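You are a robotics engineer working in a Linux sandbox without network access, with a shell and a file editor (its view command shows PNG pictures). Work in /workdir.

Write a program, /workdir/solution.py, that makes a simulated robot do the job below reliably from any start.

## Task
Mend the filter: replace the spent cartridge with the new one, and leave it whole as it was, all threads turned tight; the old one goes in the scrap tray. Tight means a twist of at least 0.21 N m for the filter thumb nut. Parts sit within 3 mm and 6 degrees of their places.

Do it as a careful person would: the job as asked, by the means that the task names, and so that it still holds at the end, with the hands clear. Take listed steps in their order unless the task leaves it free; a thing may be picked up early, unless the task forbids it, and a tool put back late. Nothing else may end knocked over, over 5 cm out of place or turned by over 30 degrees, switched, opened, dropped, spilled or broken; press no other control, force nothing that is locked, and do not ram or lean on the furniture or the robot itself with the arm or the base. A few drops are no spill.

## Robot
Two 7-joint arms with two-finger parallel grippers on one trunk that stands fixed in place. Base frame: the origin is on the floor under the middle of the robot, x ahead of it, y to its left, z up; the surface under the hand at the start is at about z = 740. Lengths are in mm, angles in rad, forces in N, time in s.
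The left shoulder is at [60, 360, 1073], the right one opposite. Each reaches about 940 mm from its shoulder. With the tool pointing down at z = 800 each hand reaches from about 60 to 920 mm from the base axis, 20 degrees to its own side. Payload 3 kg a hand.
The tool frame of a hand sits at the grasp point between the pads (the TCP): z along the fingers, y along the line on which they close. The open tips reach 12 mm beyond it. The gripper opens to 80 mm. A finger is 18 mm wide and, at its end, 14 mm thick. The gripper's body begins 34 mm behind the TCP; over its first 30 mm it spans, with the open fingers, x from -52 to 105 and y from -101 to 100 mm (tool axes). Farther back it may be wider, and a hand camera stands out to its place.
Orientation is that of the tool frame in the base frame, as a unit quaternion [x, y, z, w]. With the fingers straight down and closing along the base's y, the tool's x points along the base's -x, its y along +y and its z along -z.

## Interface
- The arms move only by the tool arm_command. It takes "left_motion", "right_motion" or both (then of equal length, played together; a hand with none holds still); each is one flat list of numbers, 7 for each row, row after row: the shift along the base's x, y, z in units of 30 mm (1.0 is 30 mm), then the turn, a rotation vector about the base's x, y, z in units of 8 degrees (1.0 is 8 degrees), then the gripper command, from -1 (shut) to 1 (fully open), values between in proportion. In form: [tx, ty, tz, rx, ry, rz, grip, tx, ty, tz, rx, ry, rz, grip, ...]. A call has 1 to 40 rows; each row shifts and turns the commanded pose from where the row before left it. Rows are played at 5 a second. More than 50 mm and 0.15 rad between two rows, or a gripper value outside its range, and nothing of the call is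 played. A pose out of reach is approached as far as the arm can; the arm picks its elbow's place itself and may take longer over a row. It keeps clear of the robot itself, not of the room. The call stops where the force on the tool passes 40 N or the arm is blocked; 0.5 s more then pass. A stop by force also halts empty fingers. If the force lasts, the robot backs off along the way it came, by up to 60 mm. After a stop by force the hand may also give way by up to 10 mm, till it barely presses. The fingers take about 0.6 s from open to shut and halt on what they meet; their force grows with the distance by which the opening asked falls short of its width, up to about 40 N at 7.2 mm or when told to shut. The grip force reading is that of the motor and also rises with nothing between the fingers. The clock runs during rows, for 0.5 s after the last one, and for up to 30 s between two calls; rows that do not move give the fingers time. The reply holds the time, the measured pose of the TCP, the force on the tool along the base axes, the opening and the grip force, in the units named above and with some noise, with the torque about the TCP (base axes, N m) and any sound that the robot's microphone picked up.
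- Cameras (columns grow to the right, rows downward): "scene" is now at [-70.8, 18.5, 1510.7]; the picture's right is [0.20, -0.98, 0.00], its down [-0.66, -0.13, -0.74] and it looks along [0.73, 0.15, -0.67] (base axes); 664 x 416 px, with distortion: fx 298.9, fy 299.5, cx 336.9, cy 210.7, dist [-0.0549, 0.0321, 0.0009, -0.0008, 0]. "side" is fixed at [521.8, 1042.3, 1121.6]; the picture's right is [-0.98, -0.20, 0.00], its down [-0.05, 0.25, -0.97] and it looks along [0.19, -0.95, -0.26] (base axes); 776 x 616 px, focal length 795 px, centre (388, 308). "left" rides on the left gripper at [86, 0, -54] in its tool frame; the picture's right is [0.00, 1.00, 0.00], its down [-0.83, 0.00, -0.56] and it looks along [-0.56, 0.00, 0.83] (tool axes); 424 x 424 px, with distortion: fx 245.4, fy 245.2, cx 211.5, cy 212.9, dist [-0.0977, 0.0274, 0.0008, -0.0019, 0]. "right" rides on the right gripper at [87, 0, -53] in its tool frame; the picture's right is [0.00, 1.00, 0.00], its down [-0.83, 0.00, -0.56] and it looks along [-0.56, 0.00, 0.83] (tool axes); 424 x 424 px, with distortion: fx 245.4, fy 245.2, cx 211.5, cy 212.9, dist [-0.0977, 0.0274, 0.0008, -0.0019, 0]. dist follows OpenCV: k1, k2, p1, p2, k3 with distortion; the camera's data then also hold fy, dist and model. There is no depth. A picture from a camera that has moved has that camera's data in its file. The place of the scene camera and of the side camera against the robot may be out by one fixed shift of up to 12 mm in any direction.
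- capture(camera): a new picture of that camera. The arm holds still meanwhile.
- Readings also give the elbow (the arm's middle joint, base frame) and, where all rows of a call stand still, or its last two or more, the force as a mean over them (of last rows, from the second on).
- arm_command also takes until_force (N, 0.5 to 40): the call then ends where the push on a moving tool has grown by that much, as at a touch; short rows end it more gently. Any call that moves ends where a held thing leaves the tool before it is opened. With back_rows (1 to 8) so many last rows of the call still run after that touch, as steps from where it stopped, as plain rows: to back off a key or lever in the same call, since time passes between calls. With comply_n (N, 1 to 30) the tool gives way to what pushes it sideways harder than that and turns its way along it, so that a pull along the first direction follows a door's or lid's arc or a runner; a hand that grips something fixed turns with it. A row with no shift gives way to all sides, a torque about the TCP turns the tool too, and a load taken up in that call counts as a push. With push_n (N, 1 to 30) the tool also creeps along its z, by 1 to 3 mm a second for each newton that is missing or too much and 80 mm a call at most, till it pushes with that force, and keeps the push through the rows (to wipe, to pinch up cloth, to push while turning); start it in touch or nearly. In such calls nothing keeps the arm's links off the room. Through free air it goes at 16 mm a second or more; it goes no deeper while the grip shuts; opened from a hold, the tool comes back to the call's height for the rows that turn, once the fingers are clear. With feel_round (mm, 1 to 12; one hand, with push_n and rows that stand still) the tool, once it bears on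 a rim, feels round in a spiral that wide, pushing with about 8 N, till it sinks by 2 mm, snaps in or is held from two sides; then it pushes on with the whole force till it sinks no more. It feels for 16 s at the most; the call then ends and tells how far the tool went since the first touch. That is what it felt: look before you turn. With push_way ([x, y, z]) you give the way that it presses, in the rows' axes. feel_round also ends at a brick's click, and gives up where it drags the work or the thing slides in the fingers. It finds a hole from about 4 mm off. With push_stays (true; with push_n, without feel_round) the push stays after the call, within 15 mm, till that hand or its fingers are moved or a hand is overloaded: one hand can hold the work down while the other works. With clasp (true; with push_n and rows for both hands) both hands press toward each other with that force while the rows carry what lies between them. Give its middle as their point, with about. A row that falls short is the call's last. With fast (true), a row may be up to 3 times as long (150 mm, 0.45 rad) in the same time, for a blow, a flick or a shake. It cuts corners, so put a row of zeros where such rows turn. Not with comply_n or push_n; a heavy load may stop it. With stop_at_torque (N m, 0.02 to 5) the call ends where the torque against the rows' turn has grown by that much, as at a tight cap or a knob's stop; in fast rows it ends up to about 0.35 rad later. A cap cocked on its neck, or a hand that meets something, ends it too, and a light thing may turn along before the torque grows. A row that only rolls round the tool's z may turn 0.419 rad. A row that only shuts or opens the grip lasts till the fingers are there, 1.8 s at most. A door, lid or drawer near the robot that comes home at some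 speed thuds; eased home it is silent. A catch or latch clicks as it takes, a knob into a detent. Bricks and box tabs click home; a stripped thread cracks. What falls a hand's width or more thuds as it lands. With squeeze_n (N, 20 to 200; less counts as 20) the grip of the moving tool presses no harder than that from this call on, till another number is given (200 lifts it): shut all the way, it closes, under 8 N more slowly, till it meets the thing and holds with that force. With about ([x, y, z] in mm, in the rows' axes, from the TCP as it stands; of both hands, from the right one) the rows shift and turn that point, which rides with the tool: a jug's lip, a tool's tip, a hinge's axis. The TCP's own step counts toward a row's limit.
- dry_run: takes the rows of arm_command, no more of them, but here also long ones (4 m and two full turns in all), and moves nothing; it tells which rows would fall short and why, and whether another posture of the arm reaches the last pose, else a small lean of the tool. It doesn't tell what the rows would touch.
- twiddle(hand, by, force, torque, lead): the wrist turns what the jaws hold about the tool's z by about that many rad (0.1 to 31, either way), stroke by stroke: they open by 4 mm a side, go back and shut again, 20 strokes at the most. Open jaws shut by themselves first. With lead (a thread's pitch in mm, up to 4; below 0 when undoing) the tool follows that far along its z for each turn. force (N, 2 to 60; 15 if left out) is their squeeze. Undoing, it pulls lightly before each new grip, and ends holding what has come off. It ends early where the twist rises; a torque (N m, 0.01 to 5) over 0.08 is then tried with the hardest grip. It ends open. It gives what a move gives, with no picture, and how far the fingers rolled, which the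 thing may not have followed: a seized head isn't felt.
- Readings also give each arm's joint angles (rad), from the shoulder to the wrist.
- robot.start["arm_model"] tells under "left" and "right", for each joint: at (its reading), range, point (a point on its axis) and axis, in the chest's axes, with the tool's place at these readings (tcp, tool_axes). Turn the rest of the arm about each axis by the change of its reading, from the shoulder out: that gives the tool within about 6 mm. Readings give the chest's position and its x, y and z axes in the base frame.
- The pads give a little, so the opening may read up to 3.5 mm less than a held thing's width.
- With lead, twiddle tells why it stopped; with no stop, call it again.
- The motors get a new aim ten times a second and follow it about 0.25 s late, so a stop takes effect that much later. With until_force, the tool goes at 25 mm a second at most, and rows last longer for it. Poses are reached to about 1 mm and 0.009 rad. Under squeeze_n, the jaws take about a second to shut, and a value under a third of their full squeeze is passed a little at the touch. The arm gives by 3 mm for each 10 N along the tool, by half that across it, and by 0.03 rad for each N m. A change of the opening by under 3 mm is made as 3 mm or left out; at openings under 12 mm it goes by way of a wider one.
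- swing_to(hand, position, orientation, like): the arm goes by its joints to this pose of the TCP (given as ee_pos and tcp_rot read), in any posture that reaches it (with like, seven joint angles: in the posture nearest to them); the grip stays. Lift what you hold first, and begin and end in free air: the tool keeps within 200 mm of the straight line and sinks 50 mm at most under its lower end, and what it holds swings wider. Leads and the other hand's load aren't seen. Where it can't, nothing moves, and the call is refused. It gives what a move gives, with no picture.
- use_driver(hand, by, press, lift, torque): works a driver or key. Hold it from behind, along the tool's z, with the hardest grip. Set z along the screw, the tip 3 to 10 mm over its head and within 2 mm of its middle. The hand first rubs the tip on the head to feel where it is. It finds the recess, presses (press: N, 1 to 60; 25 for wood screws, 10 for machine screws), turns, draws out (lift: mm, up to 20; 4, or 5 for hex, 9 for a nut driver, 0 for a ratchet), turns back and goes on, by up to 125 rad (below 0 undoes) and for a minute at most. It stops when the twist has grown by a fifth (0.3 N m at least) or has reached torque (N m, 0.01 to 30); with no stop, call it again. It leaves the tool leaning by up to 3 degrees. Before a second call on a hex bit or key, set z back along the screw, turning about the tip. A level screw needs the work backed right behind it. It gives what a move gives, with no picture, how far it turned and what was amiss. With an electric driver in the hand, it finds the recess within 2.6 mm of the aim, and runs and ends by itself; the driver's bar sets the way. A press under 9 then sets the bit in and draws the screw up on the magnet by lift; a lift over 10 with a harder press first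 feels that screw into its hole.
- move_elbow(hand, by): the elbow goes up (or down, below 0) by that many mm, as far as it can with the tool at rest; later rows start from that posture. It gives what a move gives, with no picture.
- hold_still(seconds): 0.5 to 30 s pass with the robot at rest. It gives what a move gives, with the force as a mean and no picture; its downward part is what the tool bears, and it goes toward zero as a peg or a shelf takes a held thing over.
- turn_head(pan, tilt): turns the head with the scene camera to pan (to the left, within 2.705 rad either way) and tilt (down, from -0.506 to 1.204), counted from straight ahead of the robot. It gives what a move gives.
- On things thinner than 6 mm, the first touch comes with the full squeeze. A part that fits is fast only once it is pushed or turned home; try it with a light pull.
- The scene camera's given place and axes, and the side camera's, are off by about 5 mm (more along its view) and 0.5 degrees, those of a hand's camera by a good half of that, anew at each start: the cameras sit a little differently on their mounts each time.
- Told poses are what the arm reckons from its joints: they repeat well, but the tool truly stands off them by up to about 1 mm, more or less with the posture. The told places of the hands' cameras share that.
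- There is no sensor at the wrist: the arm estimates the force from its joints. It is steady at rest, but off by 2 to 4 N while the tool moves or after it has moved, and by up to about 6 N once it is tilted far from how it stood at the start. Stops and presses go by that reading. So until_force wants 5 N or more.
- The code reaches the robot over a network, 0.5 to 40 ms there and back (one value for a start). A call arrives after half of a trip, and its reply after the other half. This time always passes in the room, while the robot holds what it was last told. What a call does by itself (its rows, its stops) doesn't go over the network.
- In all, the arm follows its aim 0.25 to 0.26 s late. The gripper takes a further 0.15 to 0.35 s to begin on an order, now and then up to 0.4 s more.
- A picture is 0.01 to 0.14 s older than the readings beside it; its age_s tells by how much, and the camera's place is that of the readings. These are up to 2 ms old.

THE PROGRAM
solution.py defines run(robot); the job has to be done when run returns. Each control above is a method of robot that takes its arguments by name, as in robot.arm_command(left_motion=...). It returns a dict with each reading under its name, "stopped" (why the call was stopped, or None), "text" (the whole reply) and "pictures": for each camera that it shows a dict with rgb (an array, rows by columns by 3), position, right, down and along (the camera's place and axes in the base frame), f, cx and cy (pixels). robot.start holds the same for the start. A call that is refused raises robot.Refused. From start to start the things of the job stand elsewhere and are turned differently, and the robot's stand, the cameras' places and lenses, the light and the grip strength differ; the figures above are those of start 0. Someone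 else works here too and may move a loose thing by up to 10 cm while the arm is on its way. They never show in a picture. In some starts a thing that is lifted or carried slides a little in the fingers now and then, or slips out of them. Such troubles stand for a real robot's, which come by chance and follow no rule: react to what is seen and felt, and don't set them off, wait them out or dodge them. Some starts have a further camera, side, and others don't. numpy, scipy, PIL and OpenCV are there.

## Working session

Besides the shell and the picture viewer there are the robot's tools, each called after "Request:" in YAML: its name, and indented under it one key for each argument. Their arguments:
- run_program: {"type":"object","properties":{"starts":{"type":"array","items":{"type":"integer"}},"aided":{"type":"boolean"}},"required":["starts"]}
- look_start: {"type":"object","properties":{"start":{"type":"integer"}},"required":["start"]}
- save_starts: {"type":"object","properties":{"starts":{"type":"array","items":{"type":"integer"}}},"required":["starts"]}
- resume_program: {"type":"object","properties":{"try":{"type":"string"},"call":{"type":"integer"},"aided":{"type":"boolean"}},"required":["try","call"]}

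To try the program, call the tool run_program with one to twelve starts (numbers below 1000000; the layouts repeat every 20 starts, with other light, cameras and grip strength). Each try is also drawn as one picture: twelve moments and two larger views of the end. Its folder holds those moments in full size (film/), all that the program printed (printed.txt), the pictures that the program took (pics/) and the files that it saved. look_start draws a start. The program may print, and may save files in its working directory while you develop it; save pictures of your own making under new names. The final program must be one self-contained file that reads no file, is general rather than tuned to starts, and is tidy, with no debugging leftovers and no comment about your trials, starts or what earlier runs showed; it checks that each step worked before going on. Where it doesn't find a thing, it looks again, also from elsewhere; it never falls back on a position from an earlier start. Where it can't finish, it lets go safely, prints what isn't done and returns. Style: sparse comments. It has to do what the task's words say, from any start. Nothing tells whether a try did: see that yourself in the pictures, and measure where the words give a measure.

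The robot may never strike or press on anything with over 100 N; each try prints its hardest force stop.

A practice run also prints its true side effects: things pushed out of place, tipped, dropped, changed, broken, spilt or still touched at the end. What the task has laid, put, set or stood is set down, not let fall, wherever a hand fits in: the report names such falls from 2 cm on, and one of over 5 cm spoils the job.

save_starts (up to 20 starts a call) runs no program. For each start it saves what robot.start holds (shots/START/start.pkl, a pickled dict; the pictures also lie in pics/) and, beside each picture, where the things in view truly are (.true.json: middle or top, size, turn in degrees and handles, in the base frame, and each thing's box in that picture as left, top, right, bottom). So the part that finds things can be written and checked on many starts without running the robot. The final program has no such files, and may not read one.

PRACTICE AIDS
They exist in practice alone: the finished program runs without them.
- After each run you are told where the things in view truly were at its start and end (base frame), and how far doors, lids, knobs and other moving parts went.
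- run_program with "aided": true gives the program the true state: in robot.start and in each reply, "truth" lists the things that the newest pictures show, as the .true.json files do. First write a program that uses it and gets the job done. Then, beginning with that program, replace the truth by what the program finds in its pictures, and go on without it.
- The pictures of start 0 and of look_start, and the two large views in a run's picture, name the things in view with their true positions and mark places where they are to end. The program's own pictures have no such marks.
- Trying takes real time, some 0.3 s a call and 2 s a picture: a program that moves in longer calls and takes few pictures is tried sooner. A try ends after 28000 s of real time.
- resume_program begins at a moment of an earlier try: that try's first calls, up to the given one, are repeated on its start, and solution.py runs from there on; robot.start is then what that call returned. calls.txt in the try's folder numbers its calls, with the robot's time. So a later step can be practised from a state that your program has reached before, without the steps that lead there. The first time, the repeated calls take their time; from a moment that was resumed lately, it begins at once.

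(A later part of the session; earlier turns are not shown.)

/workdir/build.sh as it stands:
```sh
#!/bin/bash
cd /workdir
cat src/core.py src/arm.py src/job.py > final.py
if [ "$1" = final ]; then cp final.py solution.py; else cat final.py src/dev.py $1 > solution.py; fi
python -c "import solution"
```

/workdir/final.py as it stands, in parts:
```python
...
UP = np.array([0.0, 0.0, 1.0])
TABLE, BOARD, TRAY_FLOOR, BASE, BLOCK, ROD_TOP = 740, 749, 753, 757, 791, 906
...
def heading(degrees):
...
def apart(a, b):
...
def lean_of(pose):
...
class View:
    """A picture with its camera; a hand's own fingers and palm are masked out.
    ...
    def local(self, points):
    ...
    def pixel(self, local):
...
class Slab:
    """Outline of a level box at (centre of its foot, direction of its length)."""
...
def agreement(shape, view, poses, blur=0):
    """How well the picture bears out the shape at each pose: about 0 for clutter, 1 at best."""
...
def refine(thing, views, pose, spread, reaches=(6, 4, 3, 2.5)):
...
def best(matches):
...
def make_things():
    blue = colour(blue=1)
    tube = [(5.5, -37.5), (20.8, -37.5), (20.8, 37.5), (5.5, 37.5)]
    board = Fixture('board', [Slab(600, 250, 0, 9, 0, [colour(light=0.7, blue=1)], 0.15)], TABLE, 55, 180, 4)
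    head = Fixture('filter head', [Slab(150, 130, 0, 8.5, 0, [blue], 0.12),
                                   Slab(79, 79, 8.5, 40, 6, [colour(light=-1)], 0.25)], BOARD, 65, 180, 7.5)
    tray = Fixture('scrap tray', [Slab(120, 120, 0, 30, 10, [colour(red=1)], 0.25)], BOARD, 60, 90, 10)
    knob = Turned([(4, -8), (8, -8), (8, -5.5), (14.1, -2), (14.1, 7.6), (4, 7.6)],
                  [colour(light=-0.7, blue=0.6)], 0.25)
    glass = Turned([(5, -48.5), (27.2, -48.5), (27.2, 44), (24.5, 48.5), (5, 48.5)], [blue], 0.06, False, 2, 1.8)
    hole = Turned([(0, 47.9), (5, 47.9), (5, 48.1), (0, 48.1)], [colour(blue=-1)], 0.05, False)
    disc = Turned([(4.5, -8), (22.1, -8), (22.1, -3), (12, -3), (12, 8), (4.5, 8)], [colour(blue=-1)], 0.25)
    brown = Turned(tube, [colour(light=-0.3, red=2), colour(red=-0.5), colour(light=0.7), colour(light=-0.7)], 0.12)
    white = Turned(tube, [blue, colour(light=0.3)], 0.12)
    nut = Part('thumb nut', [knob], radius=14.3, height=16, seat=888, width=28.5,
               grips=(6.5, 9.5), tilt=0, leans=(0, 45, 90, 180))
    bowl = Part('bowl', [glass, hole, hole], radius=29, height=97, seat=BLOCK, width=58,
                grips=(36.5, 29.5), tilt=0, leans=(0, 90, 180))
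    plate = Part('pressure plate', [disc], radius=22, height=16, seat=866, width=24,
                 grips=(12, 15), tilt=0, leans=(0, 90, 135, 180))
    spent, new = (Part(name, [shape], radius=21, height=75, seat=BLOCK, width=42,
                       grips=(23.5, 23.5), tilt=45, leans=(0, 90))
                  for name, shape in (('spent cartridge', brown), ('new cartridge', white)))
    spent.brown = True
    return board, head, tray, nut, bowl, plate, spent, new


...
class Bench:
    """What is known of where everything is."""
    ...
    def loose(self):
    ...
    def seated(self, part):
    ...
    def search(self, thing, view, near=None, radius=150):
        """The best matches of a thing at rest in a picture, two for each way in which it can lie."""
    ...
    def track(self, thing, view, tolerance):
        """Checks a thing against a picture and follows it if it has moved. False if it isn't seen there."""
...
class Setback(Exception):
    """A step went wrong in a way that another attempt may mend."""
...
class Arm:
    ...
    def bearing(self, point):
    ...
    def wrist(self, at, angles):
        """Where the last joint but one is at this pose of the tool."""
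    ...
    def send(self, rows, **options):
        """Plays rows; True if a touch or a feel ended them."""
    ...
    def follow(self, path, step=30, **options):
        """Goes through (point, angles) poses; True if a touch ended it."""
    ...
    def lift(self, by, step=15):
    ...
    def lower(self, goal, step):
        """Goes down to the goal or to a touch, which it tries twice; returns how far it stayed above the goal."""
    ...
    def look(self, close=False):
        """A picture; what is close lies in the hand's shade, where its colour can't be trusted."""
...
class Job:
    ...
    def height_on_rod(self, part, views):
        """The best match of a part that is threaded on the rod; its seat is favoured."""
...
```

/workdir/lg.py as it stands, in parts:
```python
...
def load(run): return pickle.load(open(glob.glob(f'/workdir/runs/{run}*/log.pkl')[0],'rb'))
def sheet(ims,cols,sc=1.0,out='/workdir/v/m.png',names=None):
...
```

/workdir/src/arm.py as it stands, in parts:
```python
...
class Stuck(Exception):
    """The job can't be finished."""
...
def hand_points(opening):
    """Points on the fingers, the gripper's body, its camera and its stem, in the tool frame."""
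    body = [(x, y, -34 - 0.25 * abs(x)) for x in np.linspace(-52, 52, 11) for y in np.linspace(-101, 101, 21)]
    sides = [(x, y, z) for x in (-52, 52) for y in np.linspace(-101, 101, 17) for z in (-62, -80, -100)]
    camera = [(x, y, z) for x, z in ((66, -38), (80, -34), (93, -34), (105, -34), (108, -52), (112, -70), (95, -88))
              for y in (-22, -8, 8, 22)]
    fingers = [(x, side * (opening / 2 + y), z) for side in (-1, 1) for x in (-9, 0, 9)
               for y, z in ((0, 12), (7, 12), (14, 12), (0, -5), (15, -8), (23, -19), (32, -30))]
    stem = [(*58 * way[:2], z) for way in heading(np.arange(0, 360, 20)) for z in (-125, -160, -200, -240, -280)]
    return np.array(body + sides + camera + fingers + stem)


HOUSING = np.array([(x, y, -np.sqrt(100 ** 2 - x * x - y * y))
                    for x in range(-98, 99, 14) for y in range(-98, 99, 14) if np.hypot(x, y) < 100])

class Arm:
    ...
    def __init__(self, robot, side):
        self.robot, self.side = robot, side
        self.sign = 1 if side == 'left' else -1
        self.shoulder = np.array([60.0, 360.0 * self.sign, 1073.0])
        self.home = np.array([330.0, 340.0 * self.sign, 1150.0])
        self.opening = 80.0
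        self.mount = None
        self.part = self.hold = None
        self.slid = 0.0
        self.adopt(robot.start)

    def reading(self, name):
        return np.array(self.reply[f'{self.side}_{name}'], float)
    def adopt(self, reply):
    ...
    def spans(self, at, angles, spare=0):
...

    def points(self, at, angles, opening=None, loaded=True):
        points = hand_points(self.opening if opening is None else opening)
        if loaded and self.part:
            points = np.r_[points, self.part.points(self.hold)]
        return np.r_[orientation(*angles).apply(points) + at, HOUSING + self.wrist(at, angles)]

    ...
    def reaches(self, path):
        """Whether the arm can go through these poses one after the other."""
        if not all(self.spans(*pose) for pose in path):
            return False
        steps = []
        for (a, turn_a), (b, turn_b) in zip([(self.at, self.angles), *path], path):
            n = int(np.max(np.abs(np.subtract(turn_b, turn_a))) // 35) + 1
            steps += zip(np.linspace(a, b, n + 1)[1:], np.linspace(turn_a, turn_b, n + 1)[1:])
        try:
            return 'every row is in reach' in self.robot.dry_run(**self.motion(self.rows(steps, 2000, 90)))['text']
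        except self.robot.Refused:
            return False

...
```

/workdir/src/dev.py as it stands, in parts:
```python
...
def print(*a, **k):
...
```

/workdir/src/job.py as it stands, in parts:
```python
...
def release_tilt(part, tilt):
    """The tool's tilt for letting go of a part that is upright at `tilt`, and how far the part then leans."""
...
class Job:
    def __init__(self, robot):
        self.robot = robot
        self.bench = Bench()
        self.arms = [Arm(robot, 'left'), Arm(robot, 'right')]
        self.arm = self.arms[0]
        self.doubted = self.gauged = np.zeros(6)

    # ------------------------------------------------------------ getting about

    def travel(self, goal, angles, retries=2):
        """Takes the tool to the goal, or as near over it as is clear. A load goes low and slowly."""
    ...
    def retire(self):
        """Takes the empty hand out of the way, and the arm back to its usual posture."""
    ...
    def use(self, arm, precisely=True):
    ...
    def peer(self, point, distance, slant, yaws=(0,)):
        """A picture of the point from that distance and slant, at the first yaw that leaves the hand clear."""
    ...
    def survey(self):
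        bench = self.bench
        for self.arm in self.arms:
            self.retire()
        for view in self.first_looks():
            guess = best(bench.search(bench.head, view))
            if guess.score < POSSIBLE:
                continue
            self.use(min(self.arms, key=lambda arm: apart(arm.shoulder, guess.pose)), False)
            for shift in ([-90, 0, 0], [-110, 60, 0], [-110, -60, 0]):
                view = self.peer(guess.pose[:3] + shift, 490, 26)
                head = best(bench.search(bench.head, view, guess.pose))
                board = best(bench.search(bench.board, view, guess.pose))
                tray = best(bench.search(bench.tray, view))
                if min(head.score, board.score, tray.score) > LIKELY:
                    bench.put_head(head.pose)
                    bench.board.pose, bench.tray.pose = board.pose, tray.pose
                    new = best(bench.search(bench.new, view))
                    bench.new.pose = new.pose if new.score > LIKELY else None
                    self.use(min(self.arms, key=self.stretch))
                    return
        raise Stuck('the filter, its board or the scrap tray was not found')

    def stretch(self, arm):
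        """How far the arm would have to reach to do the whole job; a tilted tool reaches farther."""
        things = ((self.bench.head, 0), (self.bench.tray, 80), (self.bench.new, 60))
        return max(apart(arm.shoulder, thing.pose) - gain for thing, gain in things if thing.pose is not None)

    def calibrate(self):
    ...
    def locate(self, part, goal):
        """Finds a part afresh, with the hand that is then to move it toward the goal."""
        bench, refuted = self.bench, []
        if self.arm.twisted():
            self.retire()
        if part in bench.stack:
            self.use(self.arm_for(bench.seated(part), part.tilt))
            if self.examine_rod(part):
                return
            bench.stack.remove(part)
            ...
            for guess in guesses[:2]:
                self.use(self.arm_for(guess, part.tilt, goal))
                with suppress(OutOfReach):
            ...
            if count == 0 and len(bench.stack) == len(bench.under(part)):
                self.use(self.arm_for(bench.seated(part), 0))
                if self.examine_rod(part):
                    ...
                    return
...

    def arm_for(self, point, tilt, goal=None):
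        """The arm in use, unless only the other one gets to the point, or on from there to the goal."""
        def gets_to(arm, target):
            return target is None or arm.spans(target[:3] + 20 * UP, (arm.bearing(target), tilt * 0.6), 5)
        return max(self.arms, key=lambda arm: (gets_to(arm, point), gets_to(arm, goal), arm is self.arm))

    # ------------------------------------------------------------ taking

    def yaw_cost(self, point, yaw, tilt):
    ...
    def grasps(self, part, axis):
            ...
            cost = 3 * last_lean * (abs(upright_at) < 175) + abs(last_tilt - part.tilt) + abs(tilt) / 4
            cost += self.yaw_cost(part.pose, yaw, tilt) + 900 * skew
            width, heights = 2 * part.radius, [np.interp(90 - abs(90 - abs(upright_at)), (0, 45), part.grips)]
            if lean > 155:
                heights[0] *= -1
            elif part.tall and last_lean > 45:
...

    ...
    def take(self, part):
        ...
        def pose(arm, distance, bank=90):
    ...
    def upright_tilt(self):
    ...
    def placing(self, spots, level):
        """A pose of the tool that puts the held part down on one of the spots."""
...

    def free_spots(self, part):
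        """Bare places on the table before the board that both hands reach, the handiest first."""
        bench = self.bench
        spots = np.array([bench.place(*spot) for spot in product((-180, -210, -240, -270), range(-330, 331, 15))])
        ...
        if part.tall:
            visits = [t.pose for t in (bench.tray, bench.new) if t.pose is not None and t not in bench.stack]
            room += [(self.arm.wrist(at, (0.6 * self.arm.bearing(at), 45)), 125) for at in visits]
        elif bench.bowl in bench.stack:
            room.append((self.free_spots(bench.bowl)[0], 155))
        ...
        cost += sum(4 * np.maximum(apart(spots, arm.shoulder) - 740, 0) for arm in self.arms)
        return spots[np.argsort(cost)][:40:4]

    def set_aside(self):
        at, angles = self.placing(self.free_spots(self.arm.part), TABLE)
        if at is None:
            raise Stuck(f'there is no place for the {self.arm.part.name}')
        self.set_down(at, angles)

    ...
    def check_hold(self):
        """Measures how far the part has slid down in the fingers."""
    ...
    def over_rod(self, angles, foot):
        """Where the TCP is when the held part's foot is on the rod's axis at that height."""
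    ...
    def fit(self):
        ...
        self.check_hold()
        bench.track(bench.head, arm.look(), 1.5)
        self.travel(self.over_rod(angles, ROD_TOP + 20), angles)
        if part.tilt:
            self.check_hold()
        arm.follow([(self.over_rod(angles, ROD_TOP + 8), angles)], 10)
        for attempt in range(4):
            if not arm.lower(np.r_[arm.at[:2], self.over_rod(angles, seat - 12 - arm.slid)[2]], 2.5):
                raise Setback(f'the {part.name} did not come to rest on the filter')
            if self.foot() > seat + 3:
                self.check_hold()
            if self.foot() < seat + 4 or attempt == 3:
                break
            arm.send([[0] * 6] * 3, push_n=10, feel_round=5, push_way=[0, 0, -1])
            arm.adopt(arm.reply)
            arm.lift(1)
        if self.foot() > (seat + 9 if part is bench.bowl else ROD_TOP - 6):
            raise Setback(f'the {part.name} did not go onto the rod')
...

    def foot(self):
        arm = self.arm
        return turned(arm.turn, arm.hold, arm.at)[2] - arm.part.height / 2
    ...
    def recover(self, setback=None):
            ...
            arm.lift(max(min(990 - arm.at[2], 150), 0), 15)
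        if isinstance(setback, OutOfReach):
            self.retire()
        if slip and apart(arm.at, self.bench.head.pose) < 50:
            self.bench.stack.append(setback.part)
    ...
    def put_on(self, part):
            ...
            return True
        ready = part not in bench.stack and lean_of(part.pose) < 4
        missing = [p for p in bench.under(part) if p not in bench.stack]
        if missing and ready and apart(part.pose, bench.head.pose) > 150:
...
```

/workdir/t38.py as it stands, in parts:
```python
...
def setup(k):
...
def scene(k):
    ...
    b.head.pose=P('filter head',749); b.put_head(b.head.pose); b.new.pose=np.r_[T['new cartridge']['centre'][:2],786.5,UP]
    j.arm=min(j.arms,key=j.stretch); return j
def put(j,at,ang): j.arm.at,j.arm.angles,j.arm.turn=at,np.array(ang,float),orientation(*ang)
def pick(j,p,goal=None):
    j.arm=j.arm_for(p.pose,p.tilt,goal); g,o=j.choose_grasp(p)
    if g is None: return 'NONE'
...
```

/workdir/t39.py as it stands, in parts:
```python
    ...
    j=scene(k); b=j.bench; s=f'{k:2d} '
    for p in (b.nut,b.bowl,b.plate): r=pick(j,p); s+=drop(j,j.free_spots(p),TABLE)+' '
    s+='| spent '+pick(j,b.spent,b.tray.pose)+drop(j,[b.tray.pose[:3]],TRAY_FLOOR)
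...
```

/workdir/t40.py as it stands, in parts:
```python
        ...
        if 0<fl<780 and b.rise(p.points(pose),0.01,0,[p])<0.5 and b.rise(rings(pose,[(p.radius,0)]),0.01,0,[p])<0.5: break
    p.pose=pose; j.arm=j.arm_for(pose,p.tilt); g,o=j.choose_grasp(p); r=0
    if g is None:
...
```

```bash
cd /workdir; cat > t51.py <<'E'
from t38 import *
def bend(arm,at,ang):
    w=arm.wrist(at,ang)-arm.shoulder; d=np.linalg.norm(w)
    if d>719: return 99
    f=np.degrees(np.arcsin(w[2]/d)-np.arccos((d*d+47624)/(785.6*d)))-12.1
    return f+90-ang[1]
for k in range(20):
    j,T=setup(k); j2=scene(k); s=f'{k:2d} {j2.arm.side[0]} '
    for n,z in (('new cartridge',T['new cartridge']['centre'][2]+23.5),('filter head',851),('scrap tray',814)):
        c=np.r_[T[n]['centre'][:2],z]; s+=f"| {n[:5]} {c[:2].astype(int)} t{T[n]['tilt']:<3}"
        for a in j.arms: s+=f' {a.side[0]}{apart(a.shoulder,c):.0f}/{bend(a,c,(a.bearing(c),45)):+.0f}'
    print(s)
E
python t51.py
```

```text
 0 l | new c [637 -82] t0   l727/-22 r640/-33| filte [711 113] t0   l696/-23 r805/-9| scrap [639 322] t0   l580/-40 r895/+9
 1 l | new c [ 543 -105] t0   l670/-29 r546/-45| filte [663  43] t0   l681/-25 r725/-19| scrap [614 239] t0   l567/-42 r816/-9
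 2 l | new c [ 596 -178] t0   l759/-18 r566/-42| filte [622  20] t0   l657/-28 r678/-25| scrap [590 231] t0   l545/-45 r794/-12
 3 l | new c [ 558 -112] t0   l686/-27 r556/-44| filte [638  53] t0   l654/-28 r710/-21| scrap [644 245] t0   l595/-38 r841/-5
 4 l | new c [645 -73] t0   l728/-22 r652/-32| filte [640 125] t0   l626/-31 r756/-16| scrap [595 292] t0   l539/-45 r843/-4
 5 l | new c [632 -71] t0   l716/-24 r641/-33| filte [727  63] t0   l730/-19 r790/-11| scrap [675 261] t0   l623/-35 r874/+3
 6 r | new c [ 554 -253] t0   l787/-14 r505/-50| filte [716  -9] t0   l753/-16 r744/-17| scrap [643 174] t0   l612/-36 r791/-13
 7 l | new c [ 582 -140] t0   l723/-23 r566/-42| filte [615  -1] t0   l662/-27 r661/-27| scrap [619 174] t0   l589/-39 r773/-16
 8 l | new c [ 648 -155] t0   l782/-15 r623/-35| filte [671  48] t0   l686/-24 r735/-18| scrap [653 232] t0   l607/-37 r838/-5
 9 r | new c [ 475 -125] t90  l638/-35 r477/-57| filte [676 -33] t0   l731/-19 r697/-23| scrap [591 160] t0   l567/-42 r743/-20
10 l | new c [ 585 -197] t0   l765/-17 r550/-44| filte [674  65] t0   l681/-25 r747/-17| scrap [664 237] t0   l616/-36 r849/-3
11 l | new c [701 -97] t0   l787/-14 r693/-27| filte [723  80] t0   l720/-20 r796/-10| scrap [700 257] t0   l648/-32 r889/+7
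12 r | new c [ 524 -135] t0   l678/-28 r516/-49| filte [655 -69] t0   l734/-18 r662/-27| scrap [607 117] t0   l599/-38 r726/-22
13 l | new c [ 706 -124] t0   l807/-11 r688/-27| filte [755  90] t0   l746/-17 r828/-5| scrap [708 286] t0   l652/-31 r915/+99
14 r | new c [ 601 -238] t0   l806/-11 r555/-44| filte [606 -15] t0   l662/-27 r646/-29| scrap [604 203] t0   l566/-42 r783/-14
15 r | new c [ 625 -210] t0   l803/-11 r585/-40| filte [644 -29] t0   l702/-22 r671/-26| scrap [602 153] t0   l580/-40 r746/-19
16 r | new c [ 577 -273] t0   l817/-9 r524/-48| filte [690 -85] t0   l771/-14 r687/-24| scrap [639 140] t0   l619/-35 r765/-17
17 l | new c [557 -37] t0   l636/-34 r593/-39| filte [722 124] t0   l703/-22 r820/-6| scrap [649 311] t0   l591/-39 r893/+9
18 r | new c [ 599 -251] t0   l815/-9 r550/-44| filte [653   4] t0   l692/-24 r696/-23| scrap [581 176] t0   l553/-44 r747/-19
19 l | new c [ 646 -103] t0   l747/-20 r640/-33| filte [670  65] t0   l678/-25 r743/-17| scrap [596 236] t0   l550/-44 r802/-11
```

```bash
cd /workdir; python - <<'E'
import re
p='src/core.py'; s=open(p).read()
s=s.replace("""[Slab(150, 130, 0, 8.5, 0, [blue], 0.12),
                                   Slab(79, 79, 8.5, 40, 6,""","""[Slab(150, 130, 8, 8.5, 0, [blue], 0.12),
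                                   Slab(79, 79, 12.5, 41, 6,""")
open(p,'w').write(s)
E
./build.sh; cat > t47.py <<'E'
from final import *
import json,glob
from lg import *
np.set_printoptions(precision=1,suppress=True,linewidth=200)
mount=np.r_[1.1,2.2,-4.9,np.radians([-.18,-.05,.08])]
def V(n,w=80,signed=True):
    f=f'runs/029_start109/pics/{n}_right.png'
    j=json.load(open(f[:-3]+'json')); j['rgb']=cv2.imread(f)[...,::-1]
    return View(j,mount,w,signed)
class R: pass
j=Job.__new__(Job); b=j.bench=Bench(); b.head.pose=np.r_[677.2,-29.5,749,heading(99)]
print(refine(b.head,[V(299,42)],b.head.pose,[10,10,0,.1,.1,0]))
vs=[V(n) for n in (346,351,356)]
m=j.height_on_rod(b.new,vs); print(m,[agreement(b.new.shape,v,m.pose) for v in vs])
print(refine(b.new,vs,m.pose,[10,10,3,0,0,0],(12,10,8,6,4,3,2.5)))
print([best(b.search(b.new,v,b.head.pose)) for v in vs])
sheet([cv2.imread(f'runs/029_start109/pics/{n}_right.png')[...,::-1] for n in (346,351,356)],3)
E
python t47.py; grep -h "height_on_rod" runs/02[2-8]*/dev.txt runs/030*/dev.txt | awk '{print $(NF-2),$NF}' | sort -n | awk '{printf "%s/%s ",$1,$2}' | fold -w 200 | head -12
```

```text
Match(score=np.float64(0.665851634194781), pose=array([677.1, -27.7, 749. ,  -0.2,   1. ,   0. ]))
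Match(score=np.float64(0.03239107984603431), pose=array([677.2, -29.5, 828.5,   0. ,   0. ,   1. ])) [array([0.]), array([0.1]), array([0.])]
Match(score=np.float64(0.16126083823271217), pose=array([673. , -28. , 823.9,   0. ,   0. ,   1. ]))
[Match(score=np.float64(0.28268514717869786), pose=array([731.5, -41. , 761. ,  -0.8,   0.6,   0. ])), Match(score=np.float64(0.3349225686457537), pose=array([595.9,  72.6, 761. ,   1. ,   0.1,   0. ])), Match(score=np.float64(0.32650399614336967), pose=array([590.4,  76.4, 761. ,   1. ,   0.1,   0. ]))]
-0.01/65 0.01/0 0.02/0 0.02/0 0.02/0 0.03/0 0.07/0 0.07/102 0.09/0 0.09/0 0.10/0 0.10/0 0.10/0 0.11/0 0.11/0 0.11/0 0.11/0 0.11/75 0.12/0 0.12/0 0.12/0 0.13/0 0.13/0 0.13/3 0.15/0 0.15/3 0.17/0 0.18/0
 0.18/0 0.18/0 0.18/0 0.20/0 0.43/0 0.45/0 0.50/0 0.51/0 0.51/0 0.51/0 0.52/0 0.52/0 0.52/0 0.52/0 0.55/0 0.55/0 0.55/0 0.55/0 0.56/0 0.56/0 0.56/0 0.56/0 0.56/0 0.57/0 0.57/0 0.58/0 0.60/0 0.60/0 0.6
0/0 0.61/0 0.61/0 0.61/0 0.61/0 0.61/0 0.62/0 0.62/0 0.62/0 0.62/0 0.63/0 0.63/0 0.63/0 0.63/0 0.63/0 0.64/0 0.64/0 0.64/0 0.64/0 0.64/0 0.64/0 0.64/0 0.65/0 0.65/0 0.65/0 0.65/0 0.65/0 0.65/0 0.65/0 
0.65/0 0.66/0 0.66/0 0.66/0 0.66/0 0.66/0 0.66/0 0.67/0 0.67/0 0.67/0 0.67/0 0.67/0 0.67/8 0.68/0 0.68/0 0.69/0 0.69/0 0.69/0 0.69/0 0.69/0 0.69/0 0.69/0 0.69/0 0.69/8 0.71/0 0.71/0 0.72/0 0.72/0 0.72
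/0 0.72/0 0.72/0 0.72/0 0.72/0 0.72/0 0.72/8 0.73/0 0.73/0 0.73/0 0.73/0 0.74/0 0.74/0 0.74/0 0.74/0 0.74/0 0.74/0 0.74/0 0.74/0 0.74/0 0.74/0 0.74/7 0.75/0 0.75/0 0.75/0 0.75/0 0.75/0 0.75/0 0.75/0 0
.75/0 0.75/0 0.75/0 0.75/0 0.75/0 0.75/7 0.75/8 0.75/8 0.75/8 0.76/0 0.76/0 0.76/0 0.76/0 0.76/0 0.76/0 0.76/0 0.76/0 0.76/0 0.76/0 0.76/0 0.76/8 0.77/0 0.77/0 0.77/0 0.77/0 0.77/0 0.77/0 0.77/0 0.77/
0 0.77/0 0.77/0 0.77/0 0.77/0 0.77/0 0.77/0 0.77/0 0.77/0 0.77/7 0.77/8 0.77/8 0.78/0 0.78/0 0.78/0 0.78/0 0.78/0 0.78/0 0.78/0 0.78/0 0.78/0 0.78/0 0.78/0 0.78/0 0.78/0 0.78/7 0.78/7 0.78/7 0.78/8 0.
78/8 0.78/8 0.78/8 0.79/0 0.79/0 0.79/0 0.79/0 0.79/8 0.79/8 0.80/0 0.80/7 
```

View /workdir/v/m.png

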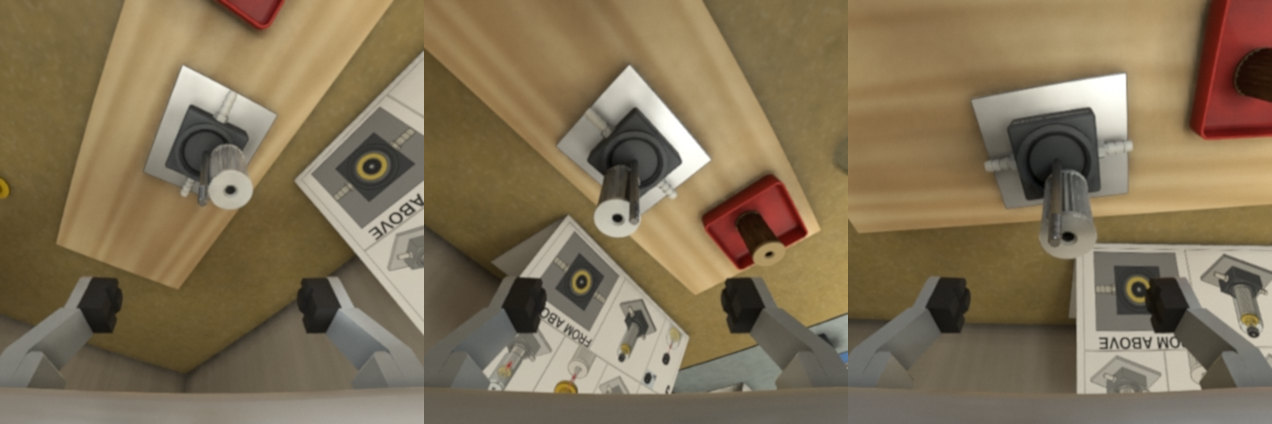

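```bash
cd /workdir; python - <<'E'
def edit(p,*pairs):
    s=open(p).read()
    for a,b in pairs:
        assert s.count(a)==1,(s.count(a),a)
        s=s.replace(a,b)
    open(p,'w').write(s)
edit('src/arm.py',
("for z in (-62, -80, -100)]","for z in range(-106, -57, 12)]"),
("for y in (-22, -8, 8, 22)]","for y in range(-22, 23, 11)]"),
("for way in heading(np.arange(0, 360, 20)) for z in (-125, -160, -200, -240, -280)]","for way in heading(np.arange(0, 360, 10)) for z in range(-280, -120, 12)]"),
("for x in range(-98, 99, 14) for y in range(-98, 99, 14) if","for x in range(-99, 100, 11) for y in range(-99, 100, 11) if"),
("""        self.slid = 0.0
        self.adopt(robot.start)
""","""        self.slid = 0.0
        self.aim, self.balked = None, []
        self.adopt(robot.start)
"""),
("""    def points(self, at, angles, opening=None""","""    def cramped(self, at, tilt):
        \"\"\"Whether the wrist can't bend up enough for this tilt so near the shoulder. Only the left elbow may help.\"\"\"
        reach = self.wrist(at, (self.bearing(at), tilt)) - self.shoulder
        span = np.linalg.norm(reach)
        forearm = np.degrees(np.arccos(-reach[2] / span) - np.arccos(min(span / 786 + 60.6 / span, 1))) - 12
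        return tilt - forearm > (35 if self.side == 'left' else 30)

    def points(self, at, angles, opening=None"""),
("""        if not all(self.spans(*pose) for pose in path):
            return False
        steps = []
""","""        at, angles = self.aim = path[-1]
        balked = any(apart(at, a) < 25 and np.all(abs(angles - b) < (40, 6)) for a, b in self.balked)
        if balked or not all(self.spans(*pose) for pose in path):
            return False
        steps = []
"""),
)
edit('src/job.py',
("""self.use(self.arm_for(guess, part.tilt, goal))""","""self.use(self.arm_for(guess, part.tilt * (lean_of(guess) < 30), goal))"""),
("""        \"\"\"The arm in use, unless only the other one gets to the point, or on from there to the goal.\"\"\"
        def gets_to(arm, target):
            return target is None or arm.spans(target[:3] + 20 * UP, (arm.bearing(target), tilt * 0.6), 5)
        return max(self.arms, key=lambda arm: (gets_to(arm, point), gets_to(arm, goal), arm is self.arm))
""","""        \"\"\"The arm in use, unless the other one gets better to the point, or on from there to the goal.\"\"\"
        def fitness(arm):
            there, onward = (target is None or arm.spans(target[:3] + 20 * UP, (arm.bearing(target), tilt * 0.6), 5)
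                             for target in (point, goal))
            return there, onward, not arm.cramped(point[:3] + 23 * UP, tilt), arm is self.arm
        return max(self.arms, key=fitness)
"""),
("""            cost += self.yaw_cost(part.pose, yaw, tilt) + 900 * skew
""","""            cost += self.yaw_cost(part.pose, yaw, tilt) + 900 * skew
            if tilt > 0 or abs(yaw - self.arm.bearing(part.pose)) > 90:
                cost += 200 * self.arm.cramped(part.pose[:3] + 23 * UP, abs(tilt))
"""),
("""    def free_spots(self, part):
        \"\"\"Bare places on the table before the board that both hands reach, the handiest first.\"\"\"
""","""    def free_spots(self, part, tilt=0):
        \"\"\"Bare places on the table before the board that both hands reach, the handiest for this tilt first.\"\"\"
"""),
("""        return spots[np.argsort(cost)][:40:4]
""","""        cost += [600 * self.arm.cramped(spot + 60 * UP, tilt) for spot in spots]
        return spots[np.argsort(cost)][:40:4]
"""),
("""        at, angles = self.placing(self.free_spots(self.arm.part), TABLE)
        if at is None:
            raise Stuck(f'there is no place for the {self.arm.part.name}')
""","""        part = self.arm.part
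        tilt = max(release_tilt(part, self.upright_tilt())[0], part.tilt)
        at, angles = self.placing(self.free_spots(part, tilt), TABLE)
        if at is None:
            raise Stuck(f'there is no place for the {part.name}')
"""),
("""        if isinstance(setback, OutOfReach):
            self.retire()
""","""        if isinstance(setback, OutOfReach):
            self.retire()
"""),
("""        arm = self.arm
        if arm.part:
            return self.set_aside()
""","""        arm = self.arm
        if isinstance(setback, OutOfReach) and arm.aim:
            arm.balked = [*arm.balked[-2:], arm.aim]
        if arm.part:
            return self.set_aside()
"""),
)
E
sed -i 's/j.free_spots(p),TABLE/j.free_spots(p),TABLE/' t39.py; ./build.sh; python t39.py
```

```text
 0 [498, -11] [513, 155] [476, -104] | spent l[-15, 45][639, 322][0, 45] | new l[-30, 45] fit -15 -0 l[0, 0] l[0, 0] l[0, 0]
 1 [410, -17] [473, 131] [378, -106] | spent l[-15, 45][614, 239][-15, 45] | new l[-30, 45] fit -15 -5 l[0, 0] l[0, 0] l[0, 0]
 2 [445, -71] [448, 123] [443, -161] | spent l[-15, 45][590, 231][-15, 45] | new l[-30, 45] fit -15 -7 l[0, 0] l[0, 0] l[0, 0]
 3 [432, -4] [470, 158] [397, -92] | spent l[-15, 45][644, 245][0, 45] | new l[-30, 45] fit -15 -6 l[0, 0] l[0, 0] l[0, 0]
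 4 [469, 9] [430, 172] [473, -80] | spent l[-15, 45][595, 292][0, 45] | new l[-30, 45] fit -15 -2 l[0, 0] l[0, 0] l[0, 0]
 5 [463, 1] [544, 142] [470, -88] | spent l[-15, 45][675, 261][0, 45] | new l[-30, 45] fit -15 -2 l[0, 0] l[0, 0] l[0, 0]
 6 [502, 81] [499, -83] [473, 171] | spent r[15, 45][643, 174][30, 45] | new l[-15, 45] fit -15 -7 l[0, 0] l[0, 0] l[0, 0]
 7 [423, -66] [444, 127] [414, -156] | spent l[-15, 45][619, 174][-15, 45] | new l[-30, 45] fit -15 -7 l[0, 0] l[0, 0] l[0, 0]
 8 [498, -65] [476, 101] [493, -155] | spent l[-15, 45][653, 232][-15, 45] | new l[-30, 45] fit -15 -5 l[0, 0] l[0, 0] l[0, 0]
 9 [374, 1] [421, 155] [429, -280] | spent r[15, 45][591, 160][30, 45] | new l[-30, 45] fit -15 -7 l[0, 0] l[0, 0] l[0, 0]
10 [474, -72] [470, 95] [464, 248] | spent l[-15, 45][664, 237][0, 45] | new l[-30, 45] fit -15 -7 l[0, 0] l[0, 0] l[0, 0]
11 [550, -27] [527, 152] [547, -117] | spent l[-15, 45][700, 257][0, 45] | new l[-30, 45] fit -15 -2 l[0, 0] l[0, 0] l[0, 0]
12 [396, -42] [435, 120] [445, -270] | spent r[15, 45][607, 117][30, 45] | new l[-30, 45] fit -30 -7 l[0, 0] l[0, 0] l[0, 0]
13 [558, -13] [564, 150] [469, 19] | spent l[-15, 45][708, 286][0, 45] | new l[-30, 45] fit -15 -1 l[0, 0] l[0, 0] l[0, 0]
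14 [405, -12] [465, -162] [435, 92] | spent r[15, 45][604, 203][30, 45] | new l[0, 45] fit -15 -9 l[0, 0] l[0, 0] l[0, 0]
15 [459, 60] [456, -119] [431, 150] | spent r[15, 45][602, 153][30, 45] | new l[0, 45] fit -15 -11 l[0, 0] l[0, 0] l[0, 0]
16 [505, 22] [484, -143] [416, 3] | spent r[15, 45][639, 140][30, 45] | new l[15, 45] fit -30 -7 l[0, 0] l[0, 0] l[0, 0]
17 [405, 33] [502, 163] [400, -56] | spent l[-15, 45][649, 311][0, 45] | new l[-30, 45] fit -15 -1 l[0, 0] l[0, 0] l[0, 0]
18 [452, 67] [469, -96] [412, 153] | spent r[15, 45][581, 176][30, 45] | new l[0, 45] fit -15 -7 l[0, 0] l[0, 0] l[0, 0]
19 [474, -18] [432, 144] [480, -107] | spent l[-15, 45][596, 236][-15, 45] | new l[-30, 45] fit -15 -6 l[0, 0] l[0, 0] l[0, 0]
```

```bash
cd /workdir; python - <<'E'
from lg import *
from final import *
ims=[];names=[]
for run,idx in (('030_start109',(28,29,33,34)),('030_start106',(64,65))):
    L=load(run)
    for i in idx:
        e=L[i]; v=View(e['pic'],e['mount'],e['w']); t=e['all']['new cartridge']; c=v.pixel(v.local(np.array(t['centre'],float))).astype(int)
        x0,y0=max(c[0]-75,0),max(c[1]-75,0); ims.append(np.asarray(e['pic']['rgb'])[y0:y0+150,x0:x0+150]); names.append(f"{run} {i} tilt {t['tilt']}")
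print(t)
sheet(ims,3,3,names=names)
E
```

```text
{'name': 'new cartridge', 'centre': [554.0, -252.0, 786.0], 'size': [42.0, 42.0, 75.0], 'yaw': 62.0, 'tilt': 0, 'foot_top_z': [749.0, 824.0]}
```

View /workdir/v/m.png

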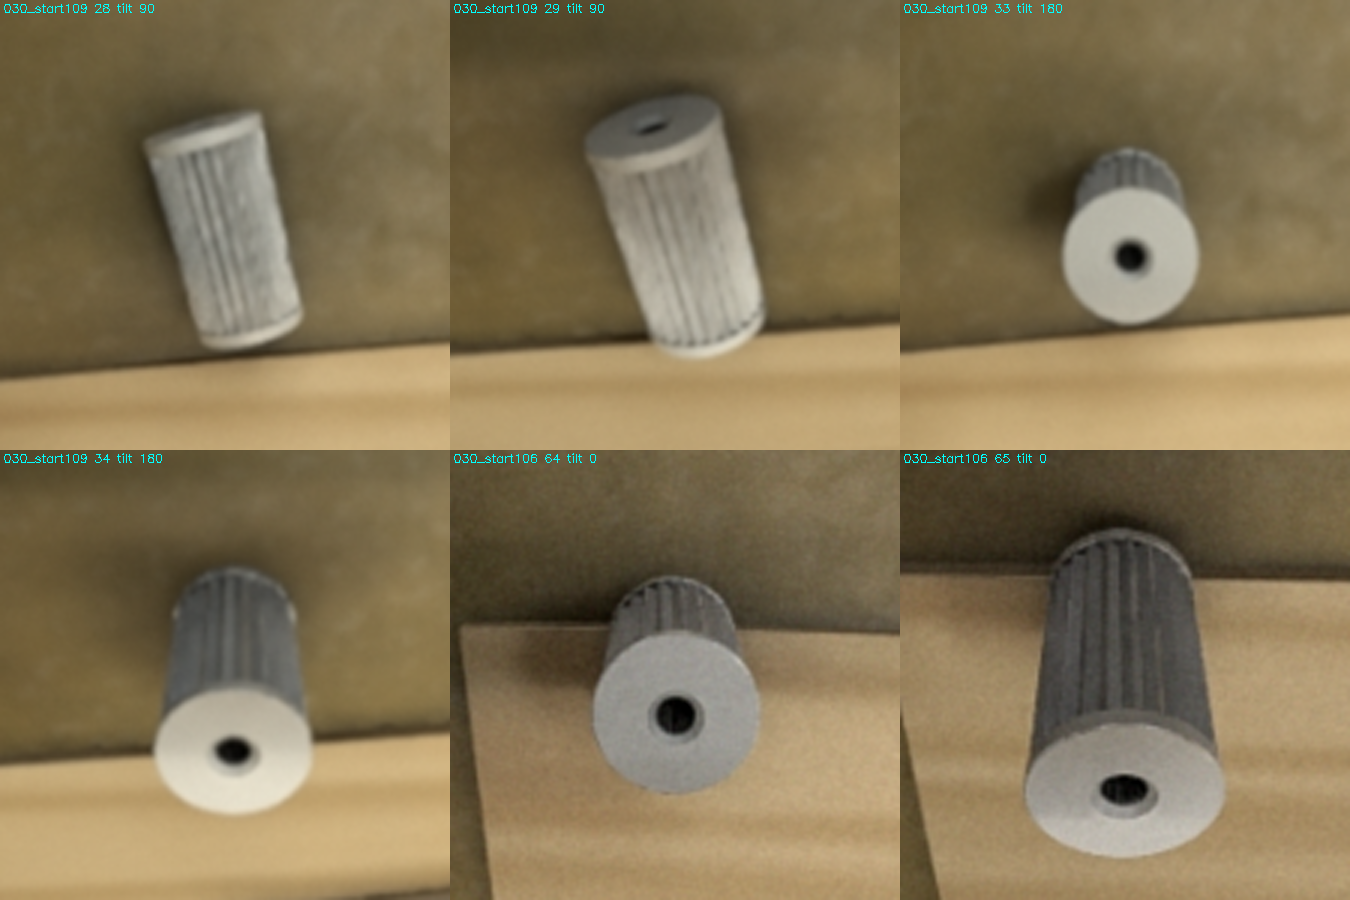

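```bash
cd /workdir; cat > ed.py <<'E'
def edit(p,*pairs):
    s=open(p).read()
    for a,b in pairs:
        assert s.count(a)==1,(s.count(a),a)
        s=s.replace(a,b)
    open(p,'w').write(s)
E
python - <<'E'
from ed import edit
edit('src/job.py',
("""                    self.use(min(self.arms, key=self.stretch))
                    return
        raise Stuck('the filter, its board or the scrap tray was not found')

    def stretch(self, arm):
        \"\"\"How far the arm would have to reach to do the whole job; a tilted tool reaches farther.\"\"\"
        things = ((self.bench.head, 0), (self.bench.tray, 80), (self.bench.new, 60))
        return max(apart(arm.shoulder, thing.pose) - gain for thing, gain in things if thing.pose is not None)
""","""                    self.use(self.arm if bench.new.pose is None else self.arm_for(bench.new, bench.new.pose))
                    return
        raise Stuck('the filter, its board or the scrap tray was not found')
"""),
("self.use(self.arm_for(bench.seated(part), part.tilt))","self.use(self.arm_for(part, bench.seated(part), goal))"),
("self.use(self.arm_for(guess, part.tilt * (lean_of(guess) < 30), goal))","self.use(self.arm_for(part, guess, goal))"),
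("self.use(self.arm_for(bench.seated(part), 0))","self.use(self.arm_for(part, bench.seated(part)))"),
("""    def arm_for(self, point, tilt, goal=None):
        \"\"\"The arm in use, unless the other one gets better to the point, or on from there to the goal.\"\"\"
        def fitness(arm):
            there, onward = (target is None or arm.spans(target[:3] + 20 * UP, (arm.bearing(target), tilt * 0.6), 5)
                             for target in (point, goal))
            return there, onward, not arm.cramped(point[:3] + 23 * UP, tilt), arm is self.arm
        return max(self.arms, key=fitness)
""","""    def arm_for(self, part, pose, goal=None):
        \"\"\"The arm in use, unless the other one gets better to the part at that pose, or on from there to the goal.\"\"\"
        tilt = -45 if part.tall and 30 < lean_of(pose) < 150 else part.tilt

        def fitness(arm):
            def gets_to(target, tilt):
                return target is None or arm.spans(target[:3] + 20 * UP, (arm.bearing(target), tilt), 5)
            return (gets_to(pose, max(0.6 * tilt, 0)), gets_to(goal, 0.6 * part.tilt),
                    gets_to(pose, tilt) and not arm.cramped(pose[:3] + 23 * UP, tilt), arm is self.arm)
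        return max(self.arms, key=fitness)
"""),
("""            visits = [t.pose for t in (bench.tray, bench.new) if t.pose is not None and t not in bench.stack]
            room += [(self.arm.wrist(at, (0.6 * self.arm.bearing(at), 45)), 125) for at in visits]
""","""            visits = [(self.arm, bench.tray.pose)]
            if bench.new in bench.loose():
                visits.append((self.arm_for(bench.new, bench.new.pose), bench.new.pose))
            room += [(arm.wrist(at, (0.6 * arm.bearing(at), 45)), 125) for arm, at in visits]
"""),
("""        bench.track(bench.head, arm.look(), 1.5)
        self.travel(self.over_rod(angles, ROD_TOP + 20), angles)
        if part.tilt:
            self.check_hold()
        arm.follow([(self.over_rod(angles, ROD_TOP + 8), angles)], 10)
        for attempt in range(4):
            if not arm.lower(np.r_[arm.at[:2], self.over_rod(angles, seat - 12 - arm.slid)[2]], 2.5):
                raise Setback(f'the {part.name} did not come to rest on the filter')
            if self.foot() > seat + 3:
                self.check_hold()
            if self.foot() < seat + 4 or attempt == 3:
                break
            arm.send([[0] * 6] * 3, push_n=10, feel_round=5, push_way=[0, 0, -1])
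            arm.adopt(arm.reply)
            arm.lift(1)
""","""        bench.track(bench.head, arm.look(), 4 if part.tilt else 1.5)
        self.travel(self.over_rod(angles, ROD_TOP + 20), angles)
        if part.tilt:
            self.check_hold()
        for shift in (0, -4, 4):
            arm.follow([(self.over_rod(angles, ROD_TOP + 8) + shift * heading(yaw), angles)], 10)
            self.thread(seat)
            if self.foot() < ROD_TOP - 4:
                break
            arm.lift(6)
"""),
("""    def foot(self):
""","""    def thread(self, seat):
        \"\"\"Lowers the held part to its seat, feeling round once at the rod's tip and twice farther down.\"\"\"
        arm = self.arm
        for feels in range(4):
            if not arm.lower(arm.at - (self.foot() - seat + 12 + arm.slid) * UP, 2.5):
                raise Setback(f'the {arm.part.name} did not come to rest on the filter')
            if self.foot() > seat + 3:
                self.check_hold()
            if self.foot() < seat + 4 or feels == (1 if self.foot() > ROD_TOP - 4 else 3):
                return
            arm.send([[0] * 6] * 3, push_n=10, feel_round=5, push_way=[0, 0, -1])
            arm.adopt(arm.reply)
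            arm.lift(1)

    def foot(self):
"""),
("""        ready = part not in bench.stack and lean_of(part.pose) < 4
""","""        lean = lean_of(part.pose)
        ready = part not in bench.stack and (lean < 4 or part.two_ended and abs(lean - 90) < 4)
"""),
("""            return False
        self.take(part)
        if ready and not missing""","""            return False
        if ready and part.tilt:
            bench.track(bench.head, self.peer(bench.seated(part), 260, 19), 1)
        self.take(part)
        if ready and not missing"""),
)
edit('t38.py',("j.arm=min(j.arms,key=j.stretch); return j","b.new.pose[2]=T['new cartridge']['centre'][2]\n    if T['new cartridge']['tilt']==90: b.new.pose[3:]=heading(14)\n    j.arm=min(j.arms,key=lambda a:apart(a.shoulder,b.head.pose)); j.arm=j.arm_for(b.new,b.new.pose); return j"),
("j.arm=j.arm_for(p.pose,p.tilt,goal)","j.arm=j.arm_for(p,p.pose,goal)"))
edit('t40.py',("j.arm_for(pose,p.tilt)","j.arm_for(p,pose)"))
E
./build.sh; python t39.py; grep -n "def fit" -A 42 src/job.py
```

```text
 0 [498, -11] [513, 155] [476, -104] | spent l[-15, 45][639, 322][0, 45] | new l[-30, 45] fit -15 -0 l[0, 0] l[0, 0] l[0, 0]
 1 [410, -17] [473, 131] [378, -106] | spent l[-15, 45][614, 239][-15, 45] | new l[-30, 45] fit -15 -5 l[0, 0] l[0, 0] l[0, 0]
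 2 [445, -71] [448, 123] [443, -161] | spent l[-15, 45][590, 231][-15, 45] | new l[-30, 45] fit -15 -7 l[0, 0] l[0, 0] l[0, 0]
 3 [432, -4] [470, 158] [397, -92] | spent l[-15, 45][644, 245][0, 45] | new l[-30, 45] fit -15 -6 l[0, 0] l[0, 0] l[0, 0]
 4 [469, 9] [430, 172] [473, -80] | spent l[-15, 45][595, 292][0, 45] | new l[-30, 45] fit -15 -2 l[0, 0] l[0, 0] l[0, 0]
 5 [463, 1] [544, 142] [470, -88] | spent l[-15, 45][675, 261][0, 45] | new l[-30, 45] fit -15 -2 l[0, 0] l[0, 0] l[0, 0]
 6 [473, 156] [500, -8] [408, -141] | spent l[-15, 45][643, 174][-15, 45] | new l[-30, 45] fit -15 -7 l[0, 0] l[0, 0] l[0, 0]
 7 [423, -66] [444, 127] [414, -156] | spent l[-15, 45][619, 174][-15, 45] | new l[-30, 45] fit -15 -7 l[0, 0] l[0, 0] l[0, 0]
 8 [498, -65] [476, 101] [493, -155] | spent l[-15, 45][653, 232][-15, 45] | new l[-30, 45] fit -15 -5 l[0, 0] l[0, 0] l[0, 0]
 9 [374, 1] [421, 155] [429, -280] | spent r[15, 45][591, 160][30, 45] | new r[194, -45] fit 15 -7 r[0, 0] r[0, 0] r[0, 0]
10 [474, -72] [470, 95] [464, 248] | spent l[-15, 45][664, 237][0, 45] | new l[-30, 45] fit -15 -7 l[0, 0] l[0, 0] l[0, 0]
11 [550, -27] [527, 152] [547, -117] | spent l[-15, 45][700, 257][0, 45] | new l[-30, 45] fit -15 -2 l[0, 0] l[0, 0] l[0, 0]
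12 [459, 14] [445, -270] [434, 105] | spent l[-30, 45][607, 117][-15, 45] | new l[-30, 45] fit -30 -7 l[0, 0] l[0, 0] l[0, 0]
13 [558, -13] [564, 150] [469, 19] | spent l[-15, 45][708, 286][0, 45] | new l[-30, 45] fit -15 -1 l[0, 0] l[0, 0] l[0, 0]
14 [465, -162] [435, 92] [405, -72] | spent l[-15, 45][604, 203][-15, 45] | new l[-30, 45] fit -15 -7 l[0, 0] l[0, 0] l[0, 0]
15 [456, -104] [459, 60] [455, -194] | spent l[-15, 45][602, 153][-15, 45] | new l[-30, 45] fit -15 -7 l[0, 0] l[0, 0] l[0, 0]
16 [484, -143] [505, 22] [428, -221] | spent l[-30, 45][639, 140][-15, 45] | new l[-30, 45] fit -30 -0 l[0, 0] l[0, 0] l[0, 0]
17 [405, 33] [502, 163] [400, -56] | spent l[-15, 45][649, 311][0, 45] | new l[-30, 45] fit -15 -1 l[0, 0] l[0, 0] l[0, 0]
18 [472, -126] [455, 37] [379, -105] | spent l[-15, 45][581, 176][-15, 45] | new l[-30, 45] fit -15 -7 l[0, 0] l[0, 0] l[0, 0]
19 [474, -18] [432, 144] [480, -107] | spent l[-15, 45][596, 236][-15, 45] | new l[-30, 45] fit -15 -6 l[0, 0] l[0, 0] l[0, 0]
322:        def fitness(arm):
323-            def gets_to(target, tilt):
324-                return target is None or arm.spans(target[:3] + 20 * UP, (arm.bearing(target), tilt), 5)
325-            return (gets_to(pose, max(0.6 * tilt, 0)), gets_to(goal, 0.6 * part.tilt),
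326-                    gets_to(pose, tilt) and not arm.cramped(pose[:3] + 23 * UP, tilt), arm is self.arm)
327-        return max(self.arms, key=fitness)
328-
329-    # ------------------------------------------------------------ taking
330-
331-    def yaw_cost(self, point, yaw, tilt):
332-        return abs(yaw - self.arm.bearing(point) * abs(tilt) / 70) / 6
333-
334-    def grasps(self, part, axis):
335-        """Ways to take a part where it lies; those are cheap from which it can well be stood up."""
336-        lean = lean_of(np.r_[part.pose[:3], axis])
337-        level = not 12 < lean < 155
338-        ways = ALL_ROUND if level else azimuth(axis) + np.array([0, 180, 20, 200, -20, 160])
339-        for yaw, tilt in product(self.arm.windings(part.pose, *ways), TILTS):
340-            skew = 0 if level else abs(axis @ heading(yaw + 90))
341-            upright_at = (tilt + np.degrees(np.arctan2(axis @ heading(yaw), axis[2])) * (lean > 12) + 180) % 360 - 180
342-            last_tilt, last_lean = release_tilt(part, upright_at)
343-            cost = 3 * last_lean * (abs(upright_at) < 175) + abs(last_tilt - part.tilt) + abs(tilt) / 4
344-            cost += self.yaw_cost(part.pose, yaw, tilt) + 900 * skew
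345-            if tilt > 0 or abs(yaw - self.arm.bearing(part.pose)) > 90:
346-                cost += 200 * self.arm.cramped(part.pose[:3] + 23 * UP, abs(tilt))
347-            width, heights = 2 * part.radius, [np.interp(90 - abs(90 - abs(upright_at)), (0, 45), part.grips)]
348-            if lean > 155:
349-                heights[0] *= -1
350-            elif part.tall and last_lean > 45:
351-                heights = part.height * np.array([0.1, -0.1, 0.33, -0.33])
352-            elif part.tall or lean < 12 or abs(upright_at) < 25:
353-                width = part.width
354-            else:
355-                heights = [np.mean(part.profile[part.profile[:, 0] > part.radius - 1, 1])]
356-            for k, height in enumerate(heights if np.isfinite(cost) else []):
357-                yield Grasp(cost + 20 * k, part.pose[:3] + height * axis, np.array([yaw, tilt], float),
358-                            width, width + 30 * skew, axis)
359-
360-    def choose_grasp(self, part, *without):
361-        """The cheapest grasp that is clear and in reach, with the opening for it."""
362-        arm, lean, axis = self.arm, lean_of(part.pose), part.pose[3:]
363-        axes = [axis, -axis] if part.two_ended and lean > 25 else [axis]
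364-        for grasp in sorted((g for axis in axes for g in self.grasps(part, axis)), key=lambda g: g.cost):
--
580:    def fit(self):
581-        """Threads the held part onto the rod."""
582-        arm, bench, part = self.arm, self.bench, self.arm.part
583-        seat = part.seat - part.height / 2 + 8 * (part is bench.nut)
584-        for yaw in sorted(np.arange(-90, 91, 15.0), key=lambda y: self.yaw_cost(bench.head.pose, y, part.tilt)):
585-            angles = np.array([yaw, part.tilt], float)
586-            low, high = self.over_rod(angles, seat), self.over_rod(angles, ROD_TOP + 20)
587-            if (bench.rise(arm.points(low, angles, part.width + 20, False), 2, 0) < 3
588-                    and arm.reaches([(high, angles), (low, angles)])):
589-                break
590-        else:
591-            self.set_aside()
592-            raise Setback(f'the {arm.side} hand can\'t bring the {part.name} to the rod')
593-        self.travel(high - 3.4 * part.tilt * heading(yaw), angles)
594-        self.check_hold()
595-        bench.track(bench.head, arm.look(), 4 if part.tilt else 1.5)
596-        self.travel(self.over_rod(angles, ROD_TOP + 20), angles)
597-        if part.tilt:
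598-            self.check_hold()
599-        for shift in (0, -4, 4):
600-            arm.follow([(self.over_rod(angles, ROD_TOP + 8) + shift * heading(yaw), angles)], 10)
601-            self.thread(seat)
602-            if self.foot() < ROD_TOP - 4:
603-                break
604-            arm.lift(6)
605-        if self.foot() > (seat + 9 if part is bench.bowl else ROD_TOP - 6):
606-            raise Setback(f'the {part.name} did not go onto the rod')
607-        if part is bench.nut and self.foot() < part.seat - part.height / 2 + 2:
608-            raise Setback('the thumb nut slid past the thread')
609-        bench.stack.append(part)
610-        self.let_go()
611-
612-    def thread(self, seat):
613-        """Lowers the held part to its seat, feeling round once at the rod's tip and twice farther down."""
614-        arm = self.arm
615-        for feels in range(4):
616-            if not arm.lower(arm.at - (self.foot() - seat + 12 + arm.slid) * UP, 2.5):
617-                raise Setback(f'the {arm.part.name} did not come to rest on the filter')
618-            if self.foot() > seat + 3:
619-                self.check_hold()
620-            if self.foot() < seat + 4 or feels == (1 if self.foot() > ROD_TOP - 4 else 3):
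621-                return
622-            arm.send([[0] * 6] * 3, push_n=10, feel_round=5, push_way=[0, 0, -1])
```

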